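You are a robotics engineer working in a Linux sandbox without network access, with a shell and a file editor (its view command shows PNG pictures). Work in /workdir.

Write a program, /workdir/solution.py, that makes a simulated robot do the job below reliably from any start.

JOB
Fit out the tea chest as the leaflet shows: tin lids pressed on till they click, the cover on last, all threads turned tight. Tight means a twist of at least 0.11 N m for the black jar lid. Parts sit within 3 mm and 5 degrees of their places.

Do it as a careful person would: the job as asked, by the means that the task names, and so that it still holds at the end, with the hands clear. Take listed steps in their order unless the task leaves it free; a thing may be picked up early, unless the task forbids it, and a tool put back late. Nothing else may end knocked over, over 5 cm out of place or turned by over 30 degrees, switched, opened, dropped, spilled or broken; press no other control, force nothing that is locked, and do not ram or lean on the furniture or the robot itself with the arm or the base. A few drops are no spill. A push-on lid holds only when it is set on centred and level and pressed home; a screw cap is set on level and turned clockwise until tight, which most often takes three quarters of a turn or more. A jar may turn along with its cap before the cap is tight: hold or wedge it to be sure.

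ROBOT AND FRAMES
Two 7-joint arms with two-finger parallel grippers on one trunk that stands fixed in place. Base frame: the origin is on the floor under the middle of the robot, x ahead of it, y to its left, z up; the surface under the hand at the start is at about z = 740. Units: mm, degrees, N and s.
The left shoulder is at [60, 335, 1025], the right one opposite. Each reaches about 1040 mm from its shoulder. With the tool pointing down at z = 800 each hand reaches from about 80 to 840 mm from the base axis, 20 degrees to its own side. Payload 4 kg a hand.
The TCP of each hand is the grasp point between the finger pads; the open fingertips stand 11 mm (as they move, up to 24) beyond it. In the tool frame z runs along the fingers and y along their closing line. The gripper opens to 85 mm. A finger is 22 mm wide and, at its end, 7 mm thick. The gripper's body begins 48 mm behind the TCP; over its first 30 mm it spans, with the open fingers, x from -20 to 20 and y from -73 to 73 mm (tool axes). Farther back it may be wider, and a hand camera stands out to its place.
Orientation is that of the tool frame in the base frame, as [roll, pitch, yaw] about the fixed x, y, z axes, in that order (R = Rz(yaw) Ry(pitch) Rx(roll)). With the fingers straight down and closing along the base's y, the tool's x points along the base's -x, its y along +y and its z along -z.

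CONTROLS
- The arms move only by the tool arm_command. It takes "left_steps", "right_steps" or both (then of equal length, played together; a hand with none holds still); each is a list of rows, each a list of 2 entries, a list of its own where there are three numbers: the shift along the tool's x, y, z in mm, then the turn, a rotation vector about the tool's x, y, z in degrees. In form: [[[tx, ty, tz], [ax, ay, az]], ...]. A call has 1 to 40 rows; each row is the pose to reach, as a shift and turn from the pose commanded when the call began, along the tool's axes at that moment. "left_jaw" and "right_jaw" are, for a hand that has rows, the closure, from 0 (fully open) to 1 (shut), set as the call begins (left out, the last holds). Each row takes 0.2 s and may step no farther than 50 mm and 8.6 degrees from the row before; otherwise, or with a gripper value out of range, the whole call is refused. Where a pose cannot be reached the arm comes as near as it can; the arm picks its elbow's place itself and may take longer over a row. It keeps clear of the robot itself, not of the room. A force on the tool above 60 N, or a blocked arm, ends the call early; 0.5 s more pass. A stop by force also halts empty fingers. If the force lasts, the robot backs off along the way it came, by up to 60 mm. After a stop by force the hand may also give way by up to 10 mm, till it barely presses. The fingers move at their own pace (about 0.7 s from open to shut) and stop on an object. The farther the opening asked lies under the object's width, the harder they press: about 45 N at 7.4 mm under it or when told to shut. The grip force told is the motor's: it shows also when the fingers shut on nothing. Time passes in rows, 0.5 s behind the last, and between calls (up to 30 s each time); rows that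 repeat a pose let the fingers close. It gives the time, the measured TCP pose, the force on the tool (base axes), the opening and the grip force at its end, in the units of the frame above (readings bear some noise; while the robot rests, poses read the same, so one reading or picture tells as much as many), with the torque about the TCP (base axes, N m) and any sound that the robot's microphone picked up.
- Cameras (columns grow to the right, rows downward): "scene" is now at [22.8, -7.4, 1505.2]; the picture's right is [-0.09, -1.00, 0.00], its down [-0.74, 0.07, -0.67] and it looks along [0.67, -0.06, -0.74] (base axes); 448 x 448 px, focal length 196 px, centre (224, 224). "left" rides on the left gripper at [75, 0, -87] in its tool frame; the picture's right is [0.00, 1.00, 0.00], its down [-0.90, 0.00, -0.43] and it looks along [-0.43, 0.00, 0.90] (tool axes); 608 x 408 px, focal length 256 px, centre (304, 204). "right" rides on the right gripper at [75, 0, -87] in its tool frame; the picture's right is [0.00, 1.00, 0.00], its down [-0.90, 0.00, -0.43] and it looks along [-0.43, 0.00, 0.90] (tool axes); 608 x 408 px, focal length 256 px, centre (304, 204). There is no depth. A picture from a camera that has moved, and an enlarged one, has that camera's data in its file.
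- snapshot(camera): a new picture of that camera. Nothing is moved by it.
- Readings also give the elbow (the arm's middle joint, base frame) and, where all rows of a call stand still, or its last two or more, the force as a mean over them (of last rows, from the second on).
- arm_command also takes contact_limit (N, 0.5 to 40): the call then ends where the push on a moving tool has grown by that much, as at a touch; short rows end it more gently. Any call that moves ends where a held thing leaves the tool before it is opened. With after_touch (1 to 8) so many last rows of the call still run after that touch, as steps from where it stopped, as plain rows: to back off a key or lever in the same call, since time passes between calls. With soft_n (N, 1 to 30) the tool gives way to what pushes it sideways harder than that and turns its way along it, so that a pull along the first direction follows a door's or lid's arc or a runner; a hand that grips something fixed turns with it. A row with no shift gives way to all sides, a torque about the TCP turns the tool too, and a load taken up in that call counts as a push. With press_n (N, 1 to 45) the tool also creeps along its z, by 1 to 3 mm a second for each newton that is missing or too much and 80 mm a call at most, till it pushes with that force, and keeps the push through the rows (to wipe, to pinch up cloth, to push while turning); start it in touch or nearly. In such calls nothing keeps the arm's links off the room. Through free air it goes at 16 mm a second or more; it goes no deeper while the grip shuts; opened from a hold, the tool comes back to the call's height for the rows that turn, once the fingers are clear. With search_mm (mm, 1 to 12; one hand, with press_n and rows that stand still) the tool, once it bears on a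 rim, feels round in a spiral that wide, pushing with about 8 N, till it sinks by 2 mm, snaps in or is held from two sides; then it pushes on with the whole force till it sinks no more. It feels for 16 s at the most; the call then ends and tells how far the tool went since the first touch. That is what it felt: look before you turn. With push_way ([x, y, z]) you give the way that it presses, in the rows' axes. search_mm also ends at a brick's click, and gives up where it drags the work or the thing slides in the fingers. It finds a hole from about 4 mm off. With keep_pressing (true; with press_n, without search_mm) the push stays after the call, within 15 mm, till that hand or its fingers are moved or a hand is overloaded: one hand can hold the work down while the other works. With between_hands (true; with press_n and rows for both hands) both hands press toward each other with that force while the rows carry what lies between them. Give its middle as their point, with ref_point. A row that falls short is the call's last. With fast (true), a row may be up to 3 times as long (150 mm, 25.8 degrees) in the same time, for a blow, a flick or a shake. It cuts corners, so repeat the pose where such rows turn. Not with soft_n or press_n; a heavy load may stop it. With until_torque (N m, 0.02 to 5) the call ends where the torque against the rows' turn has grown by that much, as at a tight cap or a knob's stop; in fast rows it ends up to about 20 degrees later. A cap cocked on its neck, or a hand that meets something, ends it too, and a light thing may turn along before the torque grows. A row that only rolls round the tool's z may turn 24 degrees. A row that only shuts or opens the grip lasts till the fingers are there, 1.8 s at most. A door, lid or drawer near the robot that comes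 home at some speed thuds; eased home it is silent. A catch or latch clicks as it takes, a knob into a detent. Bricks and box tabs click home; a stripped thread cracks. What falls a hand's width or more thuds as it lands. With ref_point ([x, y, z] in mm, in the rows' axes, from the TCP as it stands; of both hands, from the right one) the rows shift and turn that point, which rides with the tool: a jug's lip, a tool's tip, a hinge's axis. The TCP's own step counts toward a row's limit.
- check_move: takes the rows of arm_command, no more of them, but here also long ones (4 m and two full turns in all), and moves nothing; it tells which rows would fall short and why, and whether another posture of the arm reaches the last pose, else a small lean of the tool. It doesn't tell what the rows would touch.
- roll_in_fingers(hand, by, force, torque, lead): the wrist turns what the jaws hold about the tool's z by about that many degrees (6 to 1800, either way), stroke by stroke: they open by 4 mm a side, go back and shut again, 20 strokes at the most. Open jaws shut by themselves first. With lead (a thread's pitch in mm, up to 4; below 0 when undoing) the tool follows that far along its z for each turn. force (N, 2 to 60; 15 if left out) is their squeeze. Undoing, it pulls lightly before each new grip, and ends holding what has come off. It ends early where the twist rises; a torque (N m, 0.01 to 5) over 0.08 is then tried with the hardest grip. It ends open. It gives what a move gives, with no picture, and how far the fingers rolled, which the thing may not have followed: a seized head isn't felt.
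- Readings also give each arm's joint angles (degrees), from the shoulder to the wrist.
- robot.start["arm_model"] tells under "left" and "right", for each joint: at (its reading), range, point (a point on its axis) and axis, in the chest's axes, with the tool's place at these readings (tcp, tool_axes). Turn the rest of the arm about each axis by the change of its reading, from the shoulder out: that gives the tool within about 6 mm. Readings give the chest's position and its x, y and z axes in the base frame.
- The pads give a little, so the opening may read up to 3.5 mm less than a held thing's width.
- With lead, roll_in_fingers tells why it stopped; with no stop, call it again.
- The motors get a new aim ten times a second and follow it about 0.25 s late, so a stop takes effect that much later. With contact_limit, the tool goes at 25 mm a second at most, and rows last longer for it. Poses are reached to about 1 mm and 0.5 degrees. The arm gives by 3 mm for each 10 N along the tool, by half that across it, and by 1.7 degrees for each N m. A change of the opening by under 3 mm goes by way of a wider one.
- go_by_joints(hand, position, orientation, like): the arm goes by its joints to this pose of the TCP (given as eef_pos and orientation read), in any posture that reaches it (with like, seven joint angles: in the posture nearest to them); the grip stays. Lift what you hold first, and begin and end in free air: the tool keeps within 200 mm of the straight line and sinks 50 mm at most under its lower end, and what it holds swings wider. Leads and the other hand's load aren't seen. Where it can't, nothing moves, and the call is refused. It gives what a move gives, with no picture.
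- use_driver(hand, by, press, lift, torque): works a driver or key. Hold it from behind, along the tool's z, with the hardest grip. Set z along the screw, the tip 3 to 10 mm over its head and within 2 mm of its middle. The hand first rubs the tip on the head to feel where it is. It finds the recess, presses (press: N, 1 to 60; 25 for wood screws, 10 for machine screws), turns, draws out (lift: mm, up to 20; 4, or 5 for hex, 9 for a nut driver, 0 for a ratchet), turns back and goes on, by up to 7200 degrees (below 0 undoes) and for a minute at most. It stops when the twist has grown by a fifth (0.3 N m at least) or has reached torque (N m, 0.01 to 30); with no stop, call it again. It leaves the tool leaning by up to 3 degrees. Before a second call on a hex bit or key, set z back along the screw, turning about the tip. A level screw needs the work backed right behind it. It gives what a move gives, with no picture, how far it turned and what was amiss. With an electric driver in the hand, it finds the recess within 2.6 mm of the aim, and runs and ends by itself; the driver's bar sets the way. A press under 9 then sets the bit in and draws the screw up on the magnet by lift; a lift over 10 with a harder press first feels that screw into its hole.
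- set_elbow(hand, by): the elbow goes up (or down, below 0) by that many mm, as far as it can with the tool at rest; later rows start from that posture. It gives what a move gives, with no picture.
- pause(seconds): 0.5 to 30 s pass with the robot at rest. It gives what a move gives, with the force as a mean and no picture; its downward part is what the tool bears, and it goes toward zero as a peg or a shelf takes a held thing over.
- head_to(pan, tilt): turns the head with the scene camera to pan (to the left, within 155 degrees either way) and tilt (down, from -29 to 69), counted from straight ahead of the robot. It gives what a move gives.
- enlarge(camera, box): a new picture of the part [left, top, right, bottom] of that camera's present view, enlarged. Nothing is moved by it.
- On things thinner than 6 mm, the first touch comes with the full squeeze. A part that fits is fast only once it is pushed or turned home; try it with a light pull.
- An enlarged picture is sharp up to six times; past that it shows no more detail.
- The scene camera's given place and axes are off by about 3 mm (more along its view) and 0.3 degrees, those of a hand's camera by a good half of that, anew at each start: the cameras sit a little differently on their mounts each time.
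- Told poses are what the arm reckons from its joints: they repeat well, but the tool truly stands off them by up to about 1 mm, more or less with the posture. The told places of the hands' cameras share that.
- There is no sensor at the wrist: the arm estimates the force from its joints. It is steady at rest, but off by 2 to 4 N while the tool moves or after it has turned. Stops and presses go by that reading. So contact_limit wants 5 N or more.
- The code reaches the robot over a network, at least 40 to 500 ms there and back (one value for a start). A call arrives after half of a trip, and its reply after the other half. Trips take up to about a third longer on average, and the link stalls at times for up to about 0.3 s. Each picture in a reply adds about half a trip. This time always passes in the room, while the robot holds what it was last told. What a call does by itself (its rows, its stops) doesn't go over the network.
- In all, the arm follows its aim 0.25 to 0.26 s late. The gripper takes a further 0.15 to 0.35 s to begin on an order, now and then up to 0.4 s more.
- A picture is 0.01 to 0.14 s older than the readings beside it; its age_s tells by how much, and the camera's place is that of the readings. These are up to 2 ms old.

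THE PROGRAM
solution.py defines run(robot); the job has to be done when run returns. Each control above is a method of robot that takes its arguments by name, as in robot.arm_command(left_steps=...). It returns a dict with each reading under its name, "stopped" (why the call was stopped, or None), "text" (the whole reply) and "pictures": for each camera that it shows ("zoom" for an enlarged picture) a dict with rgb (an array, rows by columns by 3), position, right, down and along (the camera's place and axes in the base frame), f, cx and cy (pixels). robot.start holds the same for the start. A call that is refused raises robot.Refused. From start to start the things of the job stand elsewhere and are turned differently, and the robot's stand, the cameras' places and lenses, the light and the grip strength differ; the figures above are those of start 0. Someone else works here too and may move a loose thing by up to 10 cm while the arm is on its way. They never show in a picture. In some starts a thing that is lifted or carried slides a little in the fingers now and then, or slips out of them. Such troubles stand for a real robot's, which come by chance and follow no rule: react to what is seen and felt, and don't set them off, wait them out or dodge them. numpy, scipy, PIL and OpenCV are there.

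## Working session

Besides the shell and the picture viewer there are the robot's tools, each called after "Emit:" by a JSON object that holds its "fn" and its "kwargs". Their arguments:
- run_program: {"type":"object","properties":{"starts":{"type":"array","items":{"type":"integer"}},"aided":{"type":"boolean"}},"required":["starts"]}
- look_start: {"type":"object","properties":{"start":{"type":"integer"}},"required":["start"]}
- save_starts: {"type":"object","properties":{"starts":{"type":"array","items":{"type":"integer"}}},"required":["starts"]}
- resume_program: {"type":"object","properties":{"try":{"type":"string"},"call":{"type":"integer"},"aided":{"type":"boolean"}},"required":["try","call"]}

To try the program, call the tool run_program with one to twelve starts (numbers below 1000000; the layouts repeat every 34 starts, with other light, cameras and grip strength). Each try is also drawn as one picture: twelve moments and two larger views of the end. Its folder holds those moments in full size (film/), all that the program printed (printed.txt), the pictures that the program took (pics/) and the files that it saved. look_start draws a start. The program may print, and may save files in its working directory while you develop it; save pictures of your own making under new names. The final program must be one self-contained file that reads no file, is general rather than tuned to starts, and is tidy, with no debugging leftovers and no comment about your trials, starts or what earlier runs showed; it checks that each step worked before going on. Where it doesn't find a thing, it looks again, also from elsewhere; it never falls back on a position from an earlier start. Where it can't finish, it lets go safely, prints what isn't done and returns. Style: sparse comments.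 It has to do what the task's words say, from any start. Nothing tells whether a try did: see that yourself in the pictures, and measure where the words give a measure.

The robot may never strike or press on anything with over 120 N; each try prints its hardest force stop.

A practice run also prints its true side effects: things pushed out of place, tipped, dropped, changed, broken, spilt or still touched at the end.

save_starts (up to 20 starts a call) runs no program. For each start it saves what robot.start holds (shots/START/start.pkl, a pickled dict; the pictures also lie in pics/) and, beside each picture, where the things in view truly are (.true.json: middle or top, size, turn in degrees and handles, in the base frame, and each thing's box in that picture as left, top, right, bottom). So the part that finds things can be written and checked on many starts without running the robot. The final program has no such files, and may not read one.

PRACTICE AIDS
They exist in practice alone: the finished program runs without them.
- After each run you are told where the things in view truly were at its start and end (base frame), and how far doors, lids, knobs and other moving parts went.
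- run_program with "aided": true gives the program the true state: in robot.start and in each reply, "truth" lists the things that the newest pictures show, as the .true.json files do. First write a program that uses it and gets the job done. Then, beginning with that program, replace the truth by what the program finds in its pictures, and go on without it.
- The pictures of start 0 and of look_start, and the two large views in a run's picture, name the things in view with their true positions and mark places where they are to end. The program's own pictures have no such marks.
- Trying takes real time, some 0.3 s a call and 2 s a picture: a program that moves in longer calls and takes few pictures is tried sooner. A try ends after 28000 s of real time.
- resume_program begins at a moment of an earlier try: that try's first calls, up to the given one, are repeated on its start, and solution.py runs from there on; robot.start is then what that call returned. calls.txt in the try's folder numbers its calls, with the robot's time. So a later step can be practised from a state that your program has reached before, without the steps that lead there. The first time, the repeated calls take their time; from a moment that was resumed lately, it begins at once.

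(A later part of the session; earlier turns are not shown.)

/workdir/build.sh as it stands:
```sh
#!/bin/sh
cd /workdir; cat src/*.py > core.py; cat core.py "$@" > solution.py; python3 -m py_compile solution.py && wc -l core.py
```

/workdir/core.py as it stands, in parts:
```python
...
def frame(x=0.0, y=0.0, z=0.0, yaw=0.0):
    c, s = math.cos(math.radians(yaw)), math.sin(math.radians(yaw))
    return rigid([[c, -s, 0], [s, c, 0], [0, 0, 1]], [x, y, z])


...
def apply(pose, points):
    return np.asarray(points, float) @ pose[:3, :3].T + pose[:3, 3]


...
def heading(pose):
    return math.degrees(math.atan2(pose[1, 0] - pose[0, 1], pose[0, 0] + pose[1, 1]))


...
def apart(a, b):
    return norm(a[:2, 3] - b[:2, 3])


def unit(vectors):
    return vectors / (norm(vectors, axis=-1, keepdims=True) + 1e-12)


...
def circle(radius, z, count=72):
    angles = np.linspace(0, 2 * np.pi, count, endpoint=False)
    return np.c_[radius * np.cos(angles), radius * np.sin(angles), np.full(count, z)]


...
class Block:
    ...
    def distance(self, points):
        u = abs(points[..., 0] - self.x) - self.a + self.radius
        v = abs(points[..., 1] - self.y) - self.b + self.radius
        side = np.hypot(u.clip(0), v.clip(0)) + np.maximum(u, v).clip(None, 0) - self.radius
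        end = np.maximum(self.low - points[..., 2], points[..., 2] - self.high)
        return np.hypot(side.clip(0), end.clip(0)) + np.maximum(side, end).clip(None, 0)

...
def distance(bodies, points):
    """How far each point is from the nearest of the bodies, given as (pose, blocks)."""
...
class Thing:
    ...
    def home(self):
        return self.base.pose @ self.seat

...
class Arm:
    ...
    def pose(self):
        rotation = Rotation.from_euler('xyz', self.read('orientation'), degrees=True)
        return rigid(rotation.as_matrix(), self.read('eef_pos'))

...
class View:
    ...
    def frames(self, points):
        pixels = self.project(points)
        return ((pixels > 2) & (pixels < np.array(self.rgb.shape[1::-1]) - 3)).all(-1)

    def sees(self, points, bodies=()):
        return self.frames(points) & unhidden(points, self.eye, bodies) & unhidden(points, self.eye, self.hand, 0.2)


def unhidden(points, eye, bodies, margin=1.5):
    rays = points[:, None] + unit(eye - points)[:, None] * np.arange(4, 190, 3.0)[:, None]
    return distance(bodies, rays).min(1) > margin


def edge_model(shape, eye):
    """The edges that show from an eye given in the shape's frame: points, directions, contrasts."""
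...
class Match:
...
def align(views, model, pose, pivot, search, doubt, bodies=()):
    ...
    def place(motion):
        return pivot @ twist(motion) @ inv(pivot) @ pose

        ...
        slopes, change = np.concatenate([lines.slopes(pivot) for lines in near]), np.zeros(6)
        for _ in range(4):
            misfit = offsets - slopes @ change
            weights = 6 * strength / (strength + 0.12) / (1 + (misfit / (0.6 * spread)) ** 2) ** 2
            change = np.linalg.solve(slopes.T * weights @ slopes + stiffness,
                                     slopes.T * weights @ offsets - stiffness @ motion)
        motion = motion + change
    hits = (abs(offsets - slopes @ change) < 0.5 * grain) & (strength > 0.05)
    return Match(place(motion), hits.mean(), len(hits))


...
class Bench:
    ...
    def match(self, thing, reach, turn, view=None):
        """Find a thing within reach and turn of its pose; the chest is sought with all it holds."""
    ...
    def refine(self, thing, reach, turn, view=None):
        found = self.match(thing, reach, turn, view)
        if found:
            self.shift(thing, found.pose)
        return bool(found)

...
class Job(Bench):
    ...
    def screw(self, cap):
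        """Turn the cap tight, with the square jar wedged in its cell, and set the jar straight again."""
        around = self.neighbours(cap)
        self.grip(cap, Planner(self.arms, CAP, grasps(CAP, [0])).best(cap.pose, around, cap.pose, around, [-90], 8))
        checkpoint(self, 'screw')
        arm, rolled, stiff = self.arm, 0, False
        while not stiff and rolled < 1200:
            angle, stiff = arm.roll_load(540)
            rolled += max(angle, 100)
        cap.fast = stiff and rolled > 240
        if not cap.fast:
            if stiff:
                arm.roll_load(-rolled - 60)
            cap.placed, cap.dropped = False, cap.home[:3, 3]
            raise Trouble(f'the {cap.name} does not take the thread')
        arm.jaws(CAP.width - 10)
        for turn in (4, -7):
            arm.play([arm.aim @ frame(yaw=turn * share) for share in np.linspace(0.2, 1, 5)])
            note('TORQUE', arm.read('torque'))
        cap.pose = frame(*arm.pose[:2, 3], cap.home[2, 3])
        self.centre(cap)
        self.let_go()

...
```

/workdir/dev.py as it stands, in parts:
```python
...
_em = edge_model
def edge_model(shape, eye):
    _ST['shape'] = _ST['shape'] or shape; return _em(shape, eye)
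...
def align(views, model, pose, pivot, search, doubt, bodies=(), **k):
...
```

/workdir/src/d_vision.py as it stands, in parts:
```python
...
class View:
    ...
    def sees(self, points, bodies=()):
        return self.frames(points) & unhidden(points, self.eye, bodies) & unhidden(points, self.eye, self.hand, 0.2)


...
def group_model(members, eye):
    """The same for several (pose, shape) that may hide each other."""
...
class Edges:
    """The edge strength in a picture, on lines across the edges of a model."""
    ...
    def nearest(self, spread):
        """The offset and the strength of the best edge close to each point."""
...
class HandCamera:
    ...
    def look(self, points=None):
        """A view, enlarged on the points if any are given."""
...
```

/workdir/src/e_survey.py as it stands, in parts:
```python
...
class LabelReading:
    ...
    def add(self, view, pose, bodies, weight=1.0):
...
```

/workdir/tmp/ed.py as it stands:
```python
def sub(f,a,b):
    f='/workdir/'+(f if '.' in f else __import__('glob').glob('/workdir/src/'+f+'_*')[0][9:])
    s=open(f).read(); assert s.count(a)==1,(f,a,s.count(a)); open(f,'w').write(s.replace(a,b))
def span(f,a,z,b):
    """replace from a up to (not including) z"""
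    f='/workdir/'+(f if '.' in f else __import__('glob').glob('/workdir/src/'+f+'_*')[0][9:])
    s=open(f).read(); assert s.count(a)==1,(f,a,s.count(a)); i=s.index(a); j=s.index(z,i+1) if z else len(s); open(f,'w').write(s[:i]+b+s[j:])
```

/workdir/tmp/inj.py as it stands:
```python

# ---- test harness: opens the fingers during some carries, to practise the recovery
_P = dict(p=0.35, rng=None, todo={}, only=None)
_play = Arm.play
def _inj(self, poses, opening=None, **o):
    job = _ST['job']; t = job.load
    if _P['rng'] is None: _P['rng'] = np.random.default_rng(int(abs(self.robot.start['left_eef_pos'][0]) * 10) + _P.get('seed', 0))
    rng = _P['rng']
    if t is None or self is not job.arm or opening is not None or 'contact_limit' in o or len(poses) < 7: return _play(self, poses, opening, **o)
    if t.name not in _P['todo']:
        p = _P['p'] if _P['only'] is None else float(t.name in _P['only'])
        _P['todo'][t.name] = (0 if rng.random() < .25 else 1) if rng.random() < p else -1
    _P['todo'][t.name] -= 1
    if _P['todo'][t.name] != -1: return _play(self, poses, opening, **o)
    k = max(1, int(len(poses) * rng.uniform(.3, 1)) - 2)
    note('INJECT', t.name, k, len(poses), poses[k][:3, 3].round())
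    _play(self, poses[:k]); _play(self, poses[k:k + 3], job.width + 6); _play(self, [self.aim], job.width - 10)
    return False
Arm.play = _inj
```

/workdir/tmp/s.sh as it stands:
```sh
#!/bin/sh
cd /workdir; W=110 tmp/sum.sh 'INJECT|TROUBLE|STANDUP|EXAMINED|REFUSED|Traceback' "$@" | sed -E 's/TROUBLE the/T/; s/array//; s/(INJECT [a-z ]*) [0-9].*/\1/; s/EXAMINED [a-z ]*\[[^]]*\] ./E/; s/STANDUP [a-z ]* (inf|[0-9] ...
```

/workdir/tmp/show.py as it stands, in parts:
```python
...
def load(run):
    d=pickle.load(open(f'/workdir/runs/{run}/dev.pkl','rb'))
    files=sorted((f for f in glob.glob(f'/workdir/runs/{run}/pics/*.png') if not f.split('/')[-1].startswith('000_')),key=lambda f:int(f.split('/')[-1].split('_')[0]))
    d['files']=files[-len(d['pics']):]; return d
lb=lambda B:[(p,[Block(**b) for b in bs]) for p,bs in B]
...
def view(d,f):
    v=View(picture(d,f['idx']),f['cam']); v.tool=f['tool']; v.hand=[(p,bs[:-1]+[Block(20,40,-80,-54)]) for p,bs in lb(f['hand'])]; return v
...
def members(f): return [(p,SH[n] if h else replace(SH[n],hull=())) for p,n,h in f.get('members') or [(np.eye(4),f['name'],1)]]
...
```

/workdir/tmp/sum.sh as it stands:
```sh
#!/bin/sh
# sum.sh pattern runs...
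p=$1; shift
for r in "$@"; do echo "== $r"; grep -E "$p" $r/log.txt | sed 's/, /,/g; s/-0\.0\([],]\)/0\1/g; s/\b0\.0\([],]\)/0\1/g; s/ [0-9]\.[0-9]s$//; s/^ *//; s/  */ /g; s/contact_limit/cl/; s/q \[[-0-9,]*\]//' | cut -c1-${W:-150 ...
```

```bash
cd /workdir && grep -h -B1 "RESULT black" runs/03[34]*/log.txt | grep fit | cut -c1-110; grep -n "fit8[23]" runs/034_start76/log.txt | cut -c1-50; python3 tmp/show.py 034_start76 78 82
```

```text
    fit71 p68 black jar lid d [0.75, -1.82, -1.59, -0.0, 0.0, 0.0] at [665.4, 60.8, 799.1] -0.5 share 0.97 n 7
    fit73 p70 black jar lid d [0.54, 0.63, -1.48, -0.0, 0.0, 0.0] at [665.3, 60.8, 799.2] -0.5 share 0.97 n 72
    fit71 p67 black jar lid d [-0.34, 0.49, -2.51, -0.0, -0.0, 0.0] at [541.7, 83.3, 798.2] 0.0 share 0.94 n 7
    fit91 p94 black jar lid d [-1.32, 0.59, -3.51, -0.0, -0.0, 0.0] at [567.5, 1.6, 797.2] 0.1 share 0.96 n 72
    fit79 p85 black jar lid d [0.95, 1.15, 0.43, -0.0, 0.0, -0.0] at [585.9, -40.9, 801.1] -0.1 share 0.81 n 7
    fit69 p67 black jar lid d [1.5, 1.4, -0.91, 0.0, 0.0, 0.0] at [654.0, -20.9, 799.8] -0.3 share 0.96 n 72  
    fit71 p69 black jar lid d [0.08, 0.23, 0.28, -0.0, 0.0, -0.0] at [654.3, -20.3, 801.0] -0.3 share 0.96 n 7
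    fit82 p74 black jar lid d [-2.09, 3.1, -3.42, -0.0, -0.0, 0.0] at [681.3, 90.8, 797.3] -1.7 share 1.00 n 7
    fit84 p76 black jar lid d [-1.34, 0.96, -3.6, -0.0, -0.0, 0.0] at [681.2, 90.8, 797.1] -1.7 share 0.99 n 7
    fit72 p69 black jar lid d [-1.62, 1.44, -3.11, -0.0, -0.0, 0.0] at [624.6, 14.9, 797.6] -0.5 share 0.99 n 
    fit77 p70 black jar lid d [1.08, -0.5, -2.85, 0.0, 0.0, 0.0] at [596.2, 34.8, 797.8] -1.2 share 0.92 n 72 
    fit79 p72 black jar lid d [-0.82, -0.92, -2.81, 0.0, 0.0, 0.0] at [596.2, 34.9, 797.9] -1.2 share 0.93 n 7
    fit105 p91 black jar lid d [0.18, -0.17, -3.48, -0.0, -0.0, 0.0] at [660.3, -23.6, 797.2] -0.1 share 0.96 
    fit107 p93 black jar lid d [-1.7, -0.5, -3.43, 0.0, -0.0, 0.0] at [660.4, -23.7, 797.3] -0.1 share 0.97 n 
    fit74 p79 black jar lid d [0.66, 0.97, -1.05, 0.0, -0.0, 0.0] at [561.0, -23.6, 799.6] -0.2 share 0.86 n 7
    fit69 p69 black jar lid d [0.7, 1.26, -2.68, -0.0, 0.0, 0.0] at [519.3, 43.4, 798.0] -3.4 share 0.99 n 72 
246:    fit82 p74 black jar lid d [-2.09, 3.1, -3.
248:    fit83 p75 tea chest d [0.1, 0.27, -0.43, -
```

View /workdir/tmp/m.png

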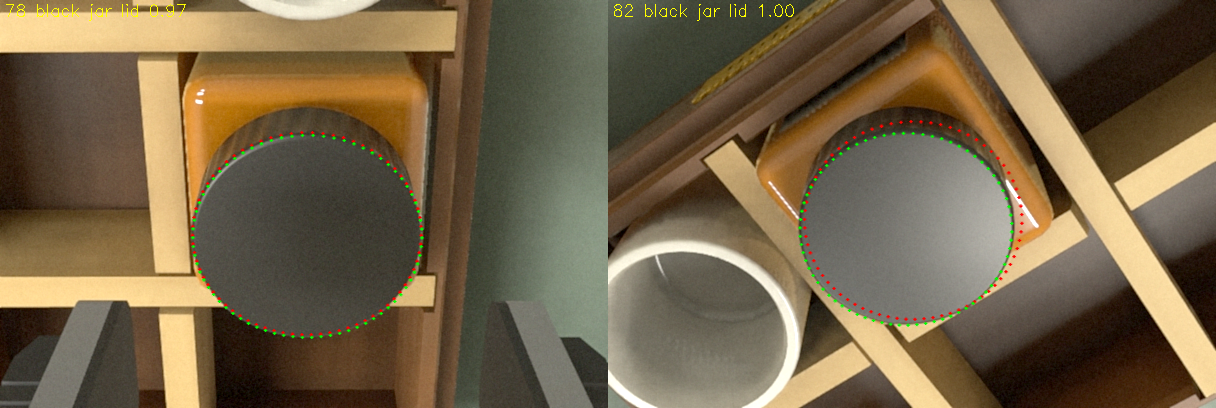

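```bash
cd /workdir/tmp; cat > e1.py <<'EOF'
from ed import *
sub('h','''        cap.pose = frame(*arm.pose[:2, 3], cap.home[2, 3])
''','''        self.refine(self.chest, 6, 8, self.look())
        cap.pose = frame(*arm.pose[:2, 3], cap.home[2, 3])
        self.refine(cap, 4, 0)
''')
EOF
python3 e1.py; cd ..; grep -B6 -A1 "TROUBLE the tea chest" runs/034_start79/log.txt | cut -c1-170;  grep -B5 "TROUBLE" runs/034_start81/log.txt | cut -c1-190; grep -h -B1 "was not found" runs/034_start{78,80}/log.txt | cut -c1-150
```

```text
    fit60 p54 drip cup HELD d [1.06, -0.05, -2.83, 0.0, -4.61, -0.0] at [725.3, -3.9, 831.3] 78.6 share 0.63 n 248  0.1s
    fit61 p54 drip cup HELD d [0.82, 0.06, 0.12, 0.0, 5.52, -0.02] at [714.2, -4.7, 828.3] 78.6 share 0.73 n 248  0.1s
    fit62 p54 drip cup HELD d [-5.15, 0.06, 0.41, -0.0, -8.11, -0.02] at [727.4, -3.8, 827.8] 78.5 share 0.60 n 248  0.1s
    fit63 p54 drip cup HELD d [1.72, 0.01, 0.76, 0.0, 0.89, 0.0] at [701.7, -5.5, 831.7] 78.7 share 0.65 n 216  0.1s
SLID drip cup [ 1.2  0.  -1.8  0.   2.   0. ]
    fit64 p55 tea chest d [-0.47, -0.01, -1.09, 0.0, 0.0, -0.52] at [650.2, 5.6, 738.9] 18.1 share 0.43 n 509 BAD 0.4s
TROUBLE the tea chest was not found
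  #131 t241.0 l  1  [714.4, -4.0, 892.2] F [-0.1, 0.2, -0.3] w 49.2 18.3 q [22, 46, -10, 63, -28]
PLAN strainer 6.9 left 0
  #172 t303.4 l  18 {'jaw': 0.26} [507.7, 506.4, 865.0] F [-2.2, -0.8, 1.4] w 63.1 0.0 q [-25, 94, 18, 53, 95]
    fit70 p70 strainer d [-2.63, -5.8, -0.53, -0.0, 0.0, -0.0] at [505.3, 500.5, 739.5] -0.0 share 0.95 n 244  0.2s
  #174 t305.2 l  4  [505.3, 500.4, 834.3] F [-2.0, 0.4, 0.3] w 63.1 0.0 q [-24, 96, 20, 48, 93]
  #175 t307.9 l  10 {'contact_limit': 8} [505.2, 500.3, 802.9] F [-0.4, -0.5, 0.8] w 63.1 0.1 q [-22, 98, 22, 44, 92] TOUCH
TROUBLE the fingers met something over the strainer
    fit81 p74 strainer d [5.1, 0.8, -0.18, -0.0, 0.0, 0.0] at [471.8, 249.9, 739.8] 0.0 share 0.04 n 244 BAD 0.1s
TROUBLE the strainer was not found
--
    fit38 p41 honey jar d [-0.88, -0.74, 0.17, -0.0, -0.0, -0.32] at [701.3, -168.3, 740.2] -143.6 share 0.01 n 171 BAD 0.1s
TROUBLE the honey jar was not found
```

```bash
cd /workdir/tmp; cat > hr.py <<'EOF'
import os; os.environ['OMP_NUM_THREADS']='1'
from show import *
F=[]
for r in sys.argv[1:]:
    d=load(r)
    F+=[(f['share']-.37-1.5/math.sqrt(max(1,f['count'])),r,k) for k,f in enumerate(d['fits']) if f['name']=='tea chest']
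F.sort(); print([(round(a,2),r[4:],k) for a,r,k in F[:14]]); ims=[]; seen=set()
for a,r,k in F:
    if r in seen or len(ims)>=4: continue
    seen.add(r); d=load(r); f=d['fits'][k]; v=view(d,f); P=f['out']
    m=group_model(members(f),apply(inv(P),v.eye)); m=m[:,v.sees(apply(P,m[0]),lb(f['bodies']))]
    e=Edges(v,apply(P,m[0]),m[1]@P[:3,:3].T,m[2],1.5); o,s=e.nearest(.8); g=max(1,e.step/.3)
    c=e.pixels.mean(0); z=560/np.ptp(e.pixels,axis=0).max()
    im=cv2.warpAffine(np.uint8(255*(v.rgb/255)**.7),np.float32([[z,0,300-z*c[0]],[0,z,300-z*c[1]]]),(600,600),flags=cv2.INTER_CUBIC)
    for p,oo,ss in zip((e.pixels-c)*z+300,o,s): cv2.circle(im,tuple(int(x) for x in p),1,(0,0,255) if ss<.05 else (0,255,0) if abs(oo)<.5*g else (255,0,0),-1)
    ims.append(im)
cv2.imwrite('m.png',np.vstack([np.hstack(ims[:2]),np.hstack(ims[2:])])[...,::-1])
EOF
python3 hr.py $(cd ../runs; ls -d 030_start{37,52,53,68,69} 033_start7[1-5] 034_*) | sed 's/np.float64//g'
```

```text
[((-0.01), 'start79', 64), ((0.02), 'start81', 91), ((0.03), 'start68', 185), ((0.03), 'start79', 117), ((0.03), 'start76', 201), ((0.04), 'start81', 92), ((0.05), 'start79', 85), ((0.07), 'start81', 90), ((0.08), 'start69', 108), ((0.09), 'start79', 86), ((0.09), 'start74', 88), ((0.09), 'start68', 184), ((0.1), 'start52', 197), ((0.1), 'start81', 174)]
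```

View /workdir/tmp/m.png

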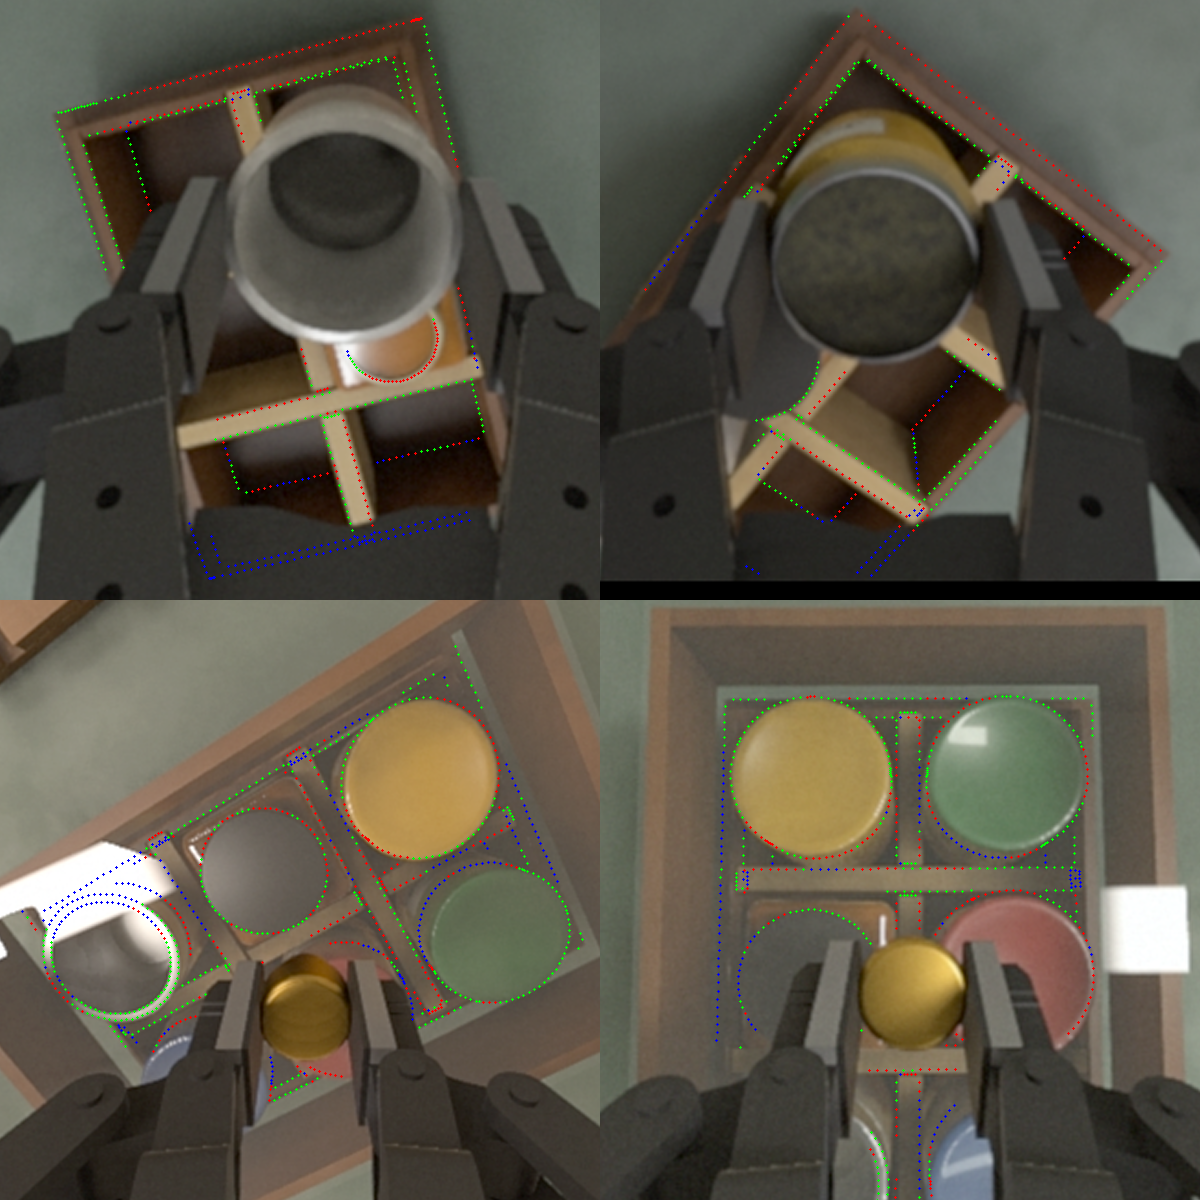

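```bash
cd /workdir/tmp; cat > e1.py <<'EOF'
from ed import *
span('d','def unhidden(','def edge_model','''def unhidden(points, eye, bodies, margin=1.5):
    rays = points[:, None] + unit(eye - points)[:, None] * np.arange(4, 190, 3.0)[:, None]
    return distance(bodies, rays).min(1) > margin


''')
sub('d','''        return self.frames(points) & unhidden(points, self.eye, bodies) & unhidden(points, self.eye, self.hand, 0.2)
''','''        near = self.eye + unit(points - self.eye) * norm(points - self.eye, axis=1, keepdims=True).clip(0, 190)
        return self.frames(points) & unhidden(points, self.eye, bodies) & unhidden(near, self.eye, self.hand, 0.2)
''')
EOF
python3 e1.py; ../build.sh dev.py; cat > hr2.py <<'EOF'
import os; os.environ['OMP_NUM_THREADS']='1'
from show import *
import core,inspect
from multiprocessing import Pool
exec(inspect.getsource(core.align).replace('    return Match(place(motion), hits','    global LAST; LAST=[((abs(offsets - slopes @ change) < t * grain) & (strength > s)).mean() for t,s in ((.5,.05),(.75,.05),(.5,.03),(.75,.03))]\n    return Match(place(motion), hits'),core.__dict__)
def one(r):
    d=load(r); rng=np.random.default_rng(0); out=[]
    F=sorted((f for f in d['fits'] if f['name']=='tea chest'),key=lambda f:f['share'])
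    for f in F[:3]+F[3::8]:
        v=view(d,f); M=members(f)
        for k in range(3):
            a=rng.uniform(0,7); P=f['pose'] if k==0 else f['pose']@frame(*rng.uniform(18,70)*np.array([np.cos(a),np.sin(a)]),0,rng.normal(0,4))
            s=f['search'] if k==0 else np.array([10,10,0,0,0,4])
            m=core.align([v],lambda e:group_model(M,e),P,frame(*P[:3,3],heading(P)),s,np.maximum(s,f['doubt']),lb(f['bodies']))
            if k==0 or apart(m.pose,f['out'])>4: out.append((k>0,m.count,*core.LAST))
    return out
with Pool(2) as P: R=np.array(sum(P.map(one,sys.argv[1:]),[]))
for j in range(2,6): print('true',np.sort(R[R[:,0]==0,j])[:8].round(2),'false',np.sort(R[R[:,0]==1,j])[::-1][[0,1,2,3,5,10,20,50]].round(2))
print(len(R))
EOF
time python3 hr2.py $(cd ../runs; ls -d 030_start{37,52,53,68,69} 033_start7[1-5] 034_*)
```

```text
1906 core.py
true [0.45 0.47 0.48 0.49 0.5  0.5  0.51 0.51] false [0.56 0.54 0.41 0.37 0.37 0.35 0.29 0.23]
true [0.57 0.59 0.61 0.62 0.64 0.65 0.65 0.66] false [0.62 0.59 0.47 0.46 0.46 0.42 0.36 0.3 ]
true [0.49 0.49 0.49 0.5  0.5  0.52 0.52 0.52] false [0.58 0.54 0.42 0.39 0.38 0.36 0.32 0.26]
true [0.57 0.64 0.65 0.66 0.66 0.66 0.67 0.69] false [0.63 0.61 0.49 0.49 0.48 0.45 0.4  0.34]
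390
real	1m39.664s
user	3m9.414s
sys	0m3.885s
```

```bash
cd /workdir/tmp; cat > e1.py <<'EOF'
from ed import *
sub('g','''        found = self.match(thing, reach, turn, view)
''','''        found = self.match(thing, reach, turn, view)
        found.share += 0.08 * (apart(found.pose, thing.pose) < reach / 4)   # it is just where it should be
''')
EOF
python3 e1.py; cd ..; echo "_P.update(p=0.25,seed=1)" > tmp/p.py; ./build.sh dev.py tmp/inj.py tmp/p.py
```

```text
1907 core.py
```

Emit:
{"fn": "run_program", "kwargs": {"starts": [82,83,84,85,86,87], "aided": true}}

```text
start 82: the program ran to its end; ended at 1109 s after 511 calls; force stops 0; side effects: none; picture: runs/035_start82/film.png
truly, at the start (base frame, mm): tea chest middle [572.0, 86.0, 764.0], turned -18.0 degrees; long divider middle [694.0, 328.0, 767.0], turned -94.0 degrees; short divider middle [652.0, 331.0, 767.0], turned -94.0 degrees; short divider middle [610.0, 334.0, 767.0], turned -94.0 degrees; green tea tin middle [753.0, 57.0, 770.0], turned 115.0 degrees; red tea tin middle [782.0, -283.0, 770.0], turned -20.0 degrees; blue tea tin middle [488.0, -269.0, 770.0], turned -119.0 degrees; yellow tea tin middle [677.0, -259.0, 770.0], turned -68.0 degrees; honey jar middle [671.0, -63.0, 770.0], turned 106.0 degrees; drip cup middle [534.0, 379.0, 765.0], turned 141.0 degrees; strainer basket middle [637.0, 550.0, 762.0], turned -20.0 degrees; chest cover middle [855.0, 228.0, 774.0], turned -18.0 degrees; green tin lid middle [420.0, -372.0, 747.0], turned 83.0 degrees; red tin lid middle [588.0, -354.0, 747.0], turned -132.0 degrees; blue tin lid middle [544.0, -106.0, 747.0], turned 47.0 degrees; yellow tin lid middle [568.0, -474.0, 747.0], turned 108.0 degrees
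truly, at the end (base frame, mm): tea chest middle [571.0, 85.0, 764.0], turned -18.0 degrees; long divider middle [571.0, 85.0, 769.0], turned -19.0 degrees; short divider middle [601.0, 75.0, 769.0], turned -108.0 degrees; short divider middle [541.0, 95.0, 769.0], turned -108.0 degrees; green tea tin middle [522.0, 135.0, 780.0], turned -17.0 degrees; red tea tin middle [582.0, 114.0, 780.0], turned -17.0 degrees; blue tea tin middle [641.0, 94.0, 780.0], turned -17.0 degrees; yellow tea tin middle [503.0, 75.0, 780.0], turned -19.0 degrees; honey jar middle [561.0, 55.0, 780.0], turned -19.0 degrees; drip cup middle [619.0, 35.0, 775.0], turned 138.0 degrees; strainer basket middle [620.0, 36.0, 790.0], turned -114.0 degrees; chest cover middle [572.0, 85.0, 814.0], turned -18.0 degrees; green tin lid middle [522.0, 135.0, 808.0], turned 79.0 degrees; red tin lid middle [582.0, 114.0, 808.0], turned -142.0 degrees; blue tin lid middle [641.0, 94.0, 808.0], turned 59.0 degrees; yellow tin lid middle [503.0, 75.0, 808.0], turned 105.0 degrees

start 83: the program ran to its end; ended at 1259 s after 573 calls; force stops 0; side effects: none; picture: runs/035_start83/film.png
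truly, at the start (base frame, mm): tea chest middle [567.0, 58.0, 764.0], turned -176.0 degrees; long divider middle [627.0, 343.0, 767.0], turned -94.0 degrees; short divider middle [585.0, 346.0, 767.0], turned -94.0 degrees; short divider middle [544.0, 349.0, 767.0], turned -94.0 degrees; green tea tin middle [483.0, -395.0, 770.0], turned 145.0 degrees; red tea tin middle [690.0, -183.0, 770.0], turned -103.0 degrees; blue tea tin middle [680.0, -253.0, 770.0], turned -90.0 degrees; yellow tea tin middle [609.0, -75.0, 770.0], turned -25.0 degrees; honey jar middle [745.0, 16.0, 770.0], turned 8.0 degrees; drip cup middle [800.0, 415.0, 765.0], turned 114.0 degrees; strainer basket middle [521.0, 216.0, 762.0], turned 167.0 degrees; chest cover middle [817.0, 235.0, 774.0], turned -148.0 degrees; green tin lid middle [426.0, -77.0, 747.0], turned 139.0 degrees; red tin lid middle [574.0, -361.0, 747.0], turned -110.0 degrees; blue tin lid middle [734.0, -364.0, 747.0], turned 45.0 degrees; yellow tin lid middle [546.0, -197.0, 747.0], turned -121.0 degrees
truly, at the end (base frame, mm): tea chest middle [567.0, 58.0, 764.0], turned -177.0 degrees; long divider middle [567.0, 58.0, 769.0], turned 3.0 degrees; short divider middle [599.0, 60.0, 769.0], turned -87.0 degrees; short divider middle [536.0, 56.0, 769.0], turned -87.0 degrees; red tea tin middle [569.0, 27.0, 780.0], turned -176.0 degrees; blue tea tin middle [507.0, 23.0, 780.0], turned -178.0 degrees; yellow tea tin middle [628.0, 92.0, 780.0], turned -176.0 degrees; honey jar middle [566.0, 89.0, 780.0], turned -177.0 degrees; drip cup middle [504.0, 86.0, 775.0], turned 70.0 degrees; strainer basket middle [503.0, 85.0, 790.0], turned 115.0 degrees; chest cover middle [568.0, 58.0, 814.0], turned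 -177.0 degrees; green tin lid middle [631.0, 31.0, 808.0], turned 172.0 degrees; red tin lid middle [569.0, 27.0, 808.0], turned -107.0 degrees; blue tin lid middle [507.0, 23.0, 808.0], turned 63.0 degrees; yellow tin lid middle [628.0, 92.0, 808.0], turned -148.0 degrees; black jar lid middle [566.0, 89.0, 808.0], turned 66.0 degrees

start 84: the program ran to its end; ended at 998 s after 514 calls; force stops 0; side effects: none; picture: runs/035_start84/film.png
truly, at the start (base frame, mm): tea chest middle [585.0, 48.0, 764.0], turned -6.0 degrees; long divider middle [689.0, 282.0, 767.0], turned -93.0 degrees; short divider middle [647.0, 285.0, 767.0], turned -93.0 degrees; short divider middle [605.0, 287.0, 767.0], turned -93.0 degrees; green tea tin middle [534.0, -397.0, 770.0], turned 63.0 degrees; red tea tin middle [684.0, -122.0, 770.0], turned 120.0 degrees; blue tea tin middle [775.0, -259.0, 770.0], turned -37.0 degrees; yellow tea tin middle [637.0, -288.0, 770.0], turned -161.0 degrees; honey jar middle [768.0, -8.0, 770.0], turned 131.0 degrees; drip cup middle [551.0, 432.0, 765.0], turned -95.0 degrees; strainer basket middle [427.0, 182.0, 762.0], turned -67.0 degrees; chest cover middle [860.0, 287.0, 774.0], turned -122.0 degrees; green tin lid middle [675.0, -383.0, 747.0], turned 26.0 degrees; red tin lid middle [731.0, -527.0, 747.0], turned 62.0 degrees; blue tin lid middle [423.0, -266.0, 747.0], turned -1.0 degrees; yellow tin lid middle [514.0, -105.0, 747.0], turned -38.0 degrees
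truly, at the end (base frame, mm): tea chest middle [586.0, 48.0, 764.0], turned -11.0 degrees; long divider middle [586.0, 49.0, 769.0], turned -11.0 degrees; short divider middle [617.0, 42.0, 769.0], turned -101.0 degrees; short divider middle [555.0, 54.0, 769.0], turned -101.0 degrees; green tea tin middle [531.0, 91.0, 780.0], turned -10.0 degrees; red tea tin middle [592.0, 80.0, 780.0], turned -10.0 degrees; blue tea tin middle [652.0, 67.0, 780.0], turned -10.0 degrees; yellow tea tin middle [519.0, 30.0, 780.0], turned -10.0 degrees; honey jar middle [581.0, 18.0, 780.0], turned -12.0 degrees; drip cup middle [641.0, 6.0, 775.0], turned -107.0 degrees; strainer basket middle [641.0, 6.0, 790.0], turned -78.0 degrees; chest cover middle [587.0, 48.0, 814.0], turned 169.0 degrees; green tin lid middle [531.0, 91.0, 808.0], turned 29.0 degrees; red tin lid middle [592.0, 80.0, 808.0], turned 36.0 degrees; blue tin lid middle [652.0, 67.0, 808.0], turned 138.0 degrees; yellow tin lid middle [519.0, 30.0, 808.0], turned -34.0 degrees

start 85: the program ran to its end; ended at 1132 s after 387 calls; force stops 0; side effects: none; picture: runs/035_start85/film.png
truly, at the start (base frame, mm): tea chest middle [605.0, 48.0, 764.0], turned 88.0 degrees; long divider middle [670.0, 267.0, 767.0], turned -60.0 degrees; short divider middle [634.0, 246.0, 767.0], turned -60.0 degrees; short divider middle [597.0, 224.0, 767.0], turned -60.0 degrees; green tea tin middle [615.0, -117.0, 770.0], turned -1.0 degrees; red tea tin middle [402.0, 33.0, 770.0], turned 120.0 degrees; blue tea tin middle [446.0, -303.0, 770.0], turned -122.0 degrees; yellow tea tin middle [519.0, -180.0, 770.0], turned -29.0 degrees; honey jar middle [744.0, -84.0, 770.0], turned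 -132.0 degrees; drip cup middle [695.0, 494.0, 765.0], turned -150.0 degrees; strainer basket middle [395.0, 151.0, 762.0], turned 71.0 degrees; chest cover middle [865.0, 264.0, 774.0], turned 130.0 degrees; green tin lid middle [589.0, -316.0, 747.0], turned 27.0 degrees; red tin lid middle [673.0, -341.0, 747.0], turned -11.0 degrees; blue tin lid middle [754.0, -335.0, 747.0], turned 112.0 degrees; yellow tin lid middle [419.0, -468.0, 747.0], turned 107.0 degrees
truly, at the end (base frame, mm): tea chest middle [605.0, 47.0, 764.0], turned 88.0 degrees; long divider middle [604.0, 48.0, 769.0], turned -92.0 degrees; short divider middle [606.0, 79.0, 769.0], turned 178.0 degrees; short divider middle [603.0, 16.0, 769.0], turned -2.0 degrees; green tea tin middle [629.0, -124.0, 770.0], turned -4.0 degrees; red tea tin middle [402.0, 33.0, 770.0], turned 120.0 degrees; blue tea tin middle [446.0, -303.0, 770.0], turned -122.0 degrees; yellow tea tin middle [519.0, -180.0, 770.0], turned -29.0 degrees; honey jar middle [582.0, -88.0, 765.0], turned -103.0 degrees; drip cup middle [695.0, 494.0, 765.0], turned -150.0 degrees; strainer basket middle [395.0, 151.0, 762.0], turned 71.0 degrees; chest cover middle [865.0, 264.0, 774.0], turned 130.0 degrees; green tin lid middle [589.0, -316.0, 747.0], turned 27.0 degrees; red tin lid middle [673.0, -341.0, 747.0], turned -11.0 degrees; blue tin lid middle [754.0, -335.0, 747.0], turned 112.0 degrees; yellow tin lid middle [419.0, -468.0, 747.0], turned 107.0 degrees
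Stopped: no grasp serves for the honey jar. Not done: honey jar, drip cup, black jar lid, strainer, yellow tin, blue tin, red tin, green tin, yellow lid, blue lid, red lid, green lid, cover

start 86: the program ran to its end; ended at 1196 s after 624 calls; force stops 0; side effects: none; picture: runs/035_start86/film.png
truly, at the start (base frame, mm): tea chest middle [584.0, 46.0, 764.0], turned 2.0 degrees; long divider middle [620.0, 235.0, 767.0], turned -89.0 degrees; short divider middle [578.0, 234.0, 767.0], turned -89.0 degrees; short divider middle [536.0, 234.0, 767.0], turned -89.0 degrees; green tea tin middle [428.0, -367.0, 770.0], turned -123.0 degrees; red tea tin middle [701.0, -72.0, 770.0], turned -96.0 degrees; blue tea tin middle [654.0, -186.0, 770.0], turned 61.0 degrees; yellow tea tin middle [748.0, 7.0, 770.0], turned -56.0 degrees; honey jar middle [438.0, -83.0, 770.0], turned -94.0 degrees; drip cup middle [530.0, 451.0, 765.0], turned -73.0 degrees; strainer basket middle [689.0, 354.0, 762.0], turned 21.0 degrees; chest cover middle [865.0, 187.0, 774.0], turned 2.0 degrees; green tin lid middle [612.0, -293.0, 747.0], turned 142.0 degrees; red tin lid middle [604.0, -393.0, 747.0], turned -109.0 degrees; blue tin lid middle [478.0, -246.0, 747.0], turned -81.0 degrees; yellow tin lid middle [709.0, -264.0, 747.0], turned 95.0 degrees
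truly, at the end (base frame, mm): tea chest middle [584.0, 46.0, 764.0], turned 1.0 degrees; long divider middle [584.0, 47.0, 769.0], turned 1.0 degrees; short divider middle [553.0, 46.0, 769.0], turned -89.0 degrees; short divider middle [616.0, 47.0, 769.0], turned -89.0 degrees; green tea tin middle [521.0, 75.0, 780.0], turned 3.0 degrees; red tea tin middle [583.0, 77.0, 780.0], turned 3.0 degrees; blue tea tin middle [645.0, 78.0, 780.0], turned 3.0 degrees; yellow tea tin middle [523.0, 13.0, 780.0], turned 1.0 degrees; honey jar middle [586.0, 15.0, 780.0], turned 1.0 degrees; drip cup middle [647.0, 17.0, 775.0], turned -72.0 degrees; strainer basket middle [646.0, 18.0, 790.0], turned -23.0 degrees; chest cover middle [585.0, 46.0, 814.0], turned 1.0 degrees; green tin lid middle [521.0, 75.0, 808.0], turned 145.0 degrees; red tin lid middle [583.0, 77.0, 808.0], turned -107.0 degrees; blue tin lid middle [645.0, 78.0, 808.0], turned 41.0 degrees; yellow tin lid middle [523.0, 13.0, 808.0], turned 97.0 degrees

start 87: the program ran to its end; ended at 1648 s after 784 calls; force stops 0; side effects: none; picture: runs/035_start87/film.png
truly, at the start (base frame, mm): tea chest middle [651.0, -13.0, 764.0], turned -88.0 degrees; long divider middle [678.0, 285.0, 767.0], turned -90.0 degrees; short divider middle [636.0, 284.0, 767.0], turned -90.0 degrees; short divider middle [594.0, 284.0, 767.0], turned -90.0 degrees; green tea tin middle [648.0, -219.0, 770.0], turned -169.0 degrees; red tea tin middle [511.0, 60.0, 770.0], turned 177.0 degrees; blue tea tin middle [386.0, -195.0, 770.0], turned -131.0 degrees; yellow tea tin middle [615.0, -312.0, 770.0], turned -96.0 degrees; honey jar middle [787.0, -45.0, 770.0], turned -41.0 degrees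; drip cup middle [905.0, 406.0, 765.0], turned 65.0 degrees; strainer basket middle [495.0, 444.0, 762.0], turned 81.0 degrees; chest cover middle [845.0, 149.0, 774.0], turned -2.0 degrees; green tin lid middle [645.0, -578.0, 747.0], turned 111.0 degrees; red tin lid middle [756.0, -458.0, 747.0], turned -79.0 degrees; blue tin lid middle [419.0, -332.0, 747.0], turned -74.0 degrees; yellow tin lid middle [726.0, -367.0, 747.0], turned 65.0 degrees
truly, at the end (base frame, mm): tea chest middle [651.0, -13.0, 764.0], turned -89.0 degrees; long divider middle [651.0, -13.0, 769.0], turned -89.0 degrees; short divider middle [652.0, -45.0, 769.0], turned -179.0 degrees; short divider middle [650.0, 18.0, 769.0], turned 1.0 degrees; green tea tin middle [680.0, 49.0, 780.0], turned -88.0 degrees; red tea tin middle [682.0, -12.0, 780.0], turned -89.0 degrees; blue tea tin middle [683.0, -75.0, 780.0], turned -87.0 degrees; yellow tea tin middle [618.0, 48.0, 780.0], turned -90.0 degrees; honey jar middle [619.0, -14.0, 780.0], turned -89.0 degrees; drip cup middle [620.0, -76.0, 775.0], turned -24.0 degrees; strainer basket middle [620.0, -75.0, 790.0], turned 112.0 degrees; chest cover middle [651.0, -13.0, 814.0], turned -89.0 degrees; green tin lid middle [680.0, 49.0, 808.0], turned -123.0 degrees; red tin lid middle [682.0, -12.0, 808.0], turned -33.0 degrees; blue tin lid middle [683.0, -75.0, 808.0], turned -84.0 degrees; yellow tin lid middle [618.0, 48.0, 808.0], turned 52.0 degrees
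```

```bash
cd /workdir && ls && ls runs | tail -20 && wc -l src/*.py && cat final.sh build.sh && tmp/s.sh runs/035_*85*
```

```text
__pycache__
aid.py
build.sh
core.py
dev.py
final.sh
lib0.py
pics
runs
shots
solution.py
src
start0
tmp
032_start51
032_start70
033_start71
033_start72
033_start73
033_start74
033_start75
033_start76
034_start76
034_start77
034_start78
034_start79
034_start80
034_start81
035_start82
035_start83
035_start84
035_start85
035_start86
035_start87
  166 src/a_geom.py
  259 src/b_parts.py
  228 src/c_arm.py
  243 src/d_vision.py
  237 src/e_survey.py
  132 src/f_plan.py
  221 src/g_bench.py
  421 src/h_job.py
 1907 total
#!/bin/sh
cd /workdir; cat src/*.py | python3 -c "
import sys,re
s=sys.stdin.read().replace('def note(*words):\n    pass\n\n\n','')
print(re.sub(r'(?m)^ +(note|checkpoint)\(.*\n','',s).rstrip())" > solution.py; python3 -m py_compile solution.py && wc -l solution.py; awk 'length>120{print FILENAME": "FNR": "length}' solution.py; python3 -m pyflakes solution.py 2>/dev/null
#!/bin/sh
cd /workdir; cat src/*.py > core.py; cat core.py "$@" > solution.py; python3 -m py_compile solution.py && wc -l core.py

== runs/035_start85
INJECT right short divider | E 0 431 [570,172,754],84 | U 34 26.4 | T right arm did not get through | E 0.74 529 [569 ,172,753],82 | U 54 26.4 | E 0.83 678 [459,244,758],1
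INJECT honey jar | E 0 0 False | E 0 484 [582,-87,765 ],92 | U inf | TROUBLE no grasp serves for the honey jar | E 0.65 450 [582,-89,763],90 | U inf | TROUBLE no grasp serves for the honey jar | E 0.56 442 [582,-87 ,765 ],91 | U inf | TROUBLE no grasp serves for the honey jar | E 0 0 False | E 0.73 357 [582,-88 ,764],90 | U inf | TROUBLE no grasp serves for the honey jar | E 0.74 428 [582,-87,764],89 | U inf | TROUBLE no grasp serves for the honey jar | E 0 0 False | E 0.75 414 [582,-88,763],88 | U inf | TROUBLE no grasp serves for the honey jar | E 0.75 424 [582,-87,764],88 | U inf | TROUBLE no grasp serves for the honey jar | TROUBLE no grasp serves for the honey jar
```

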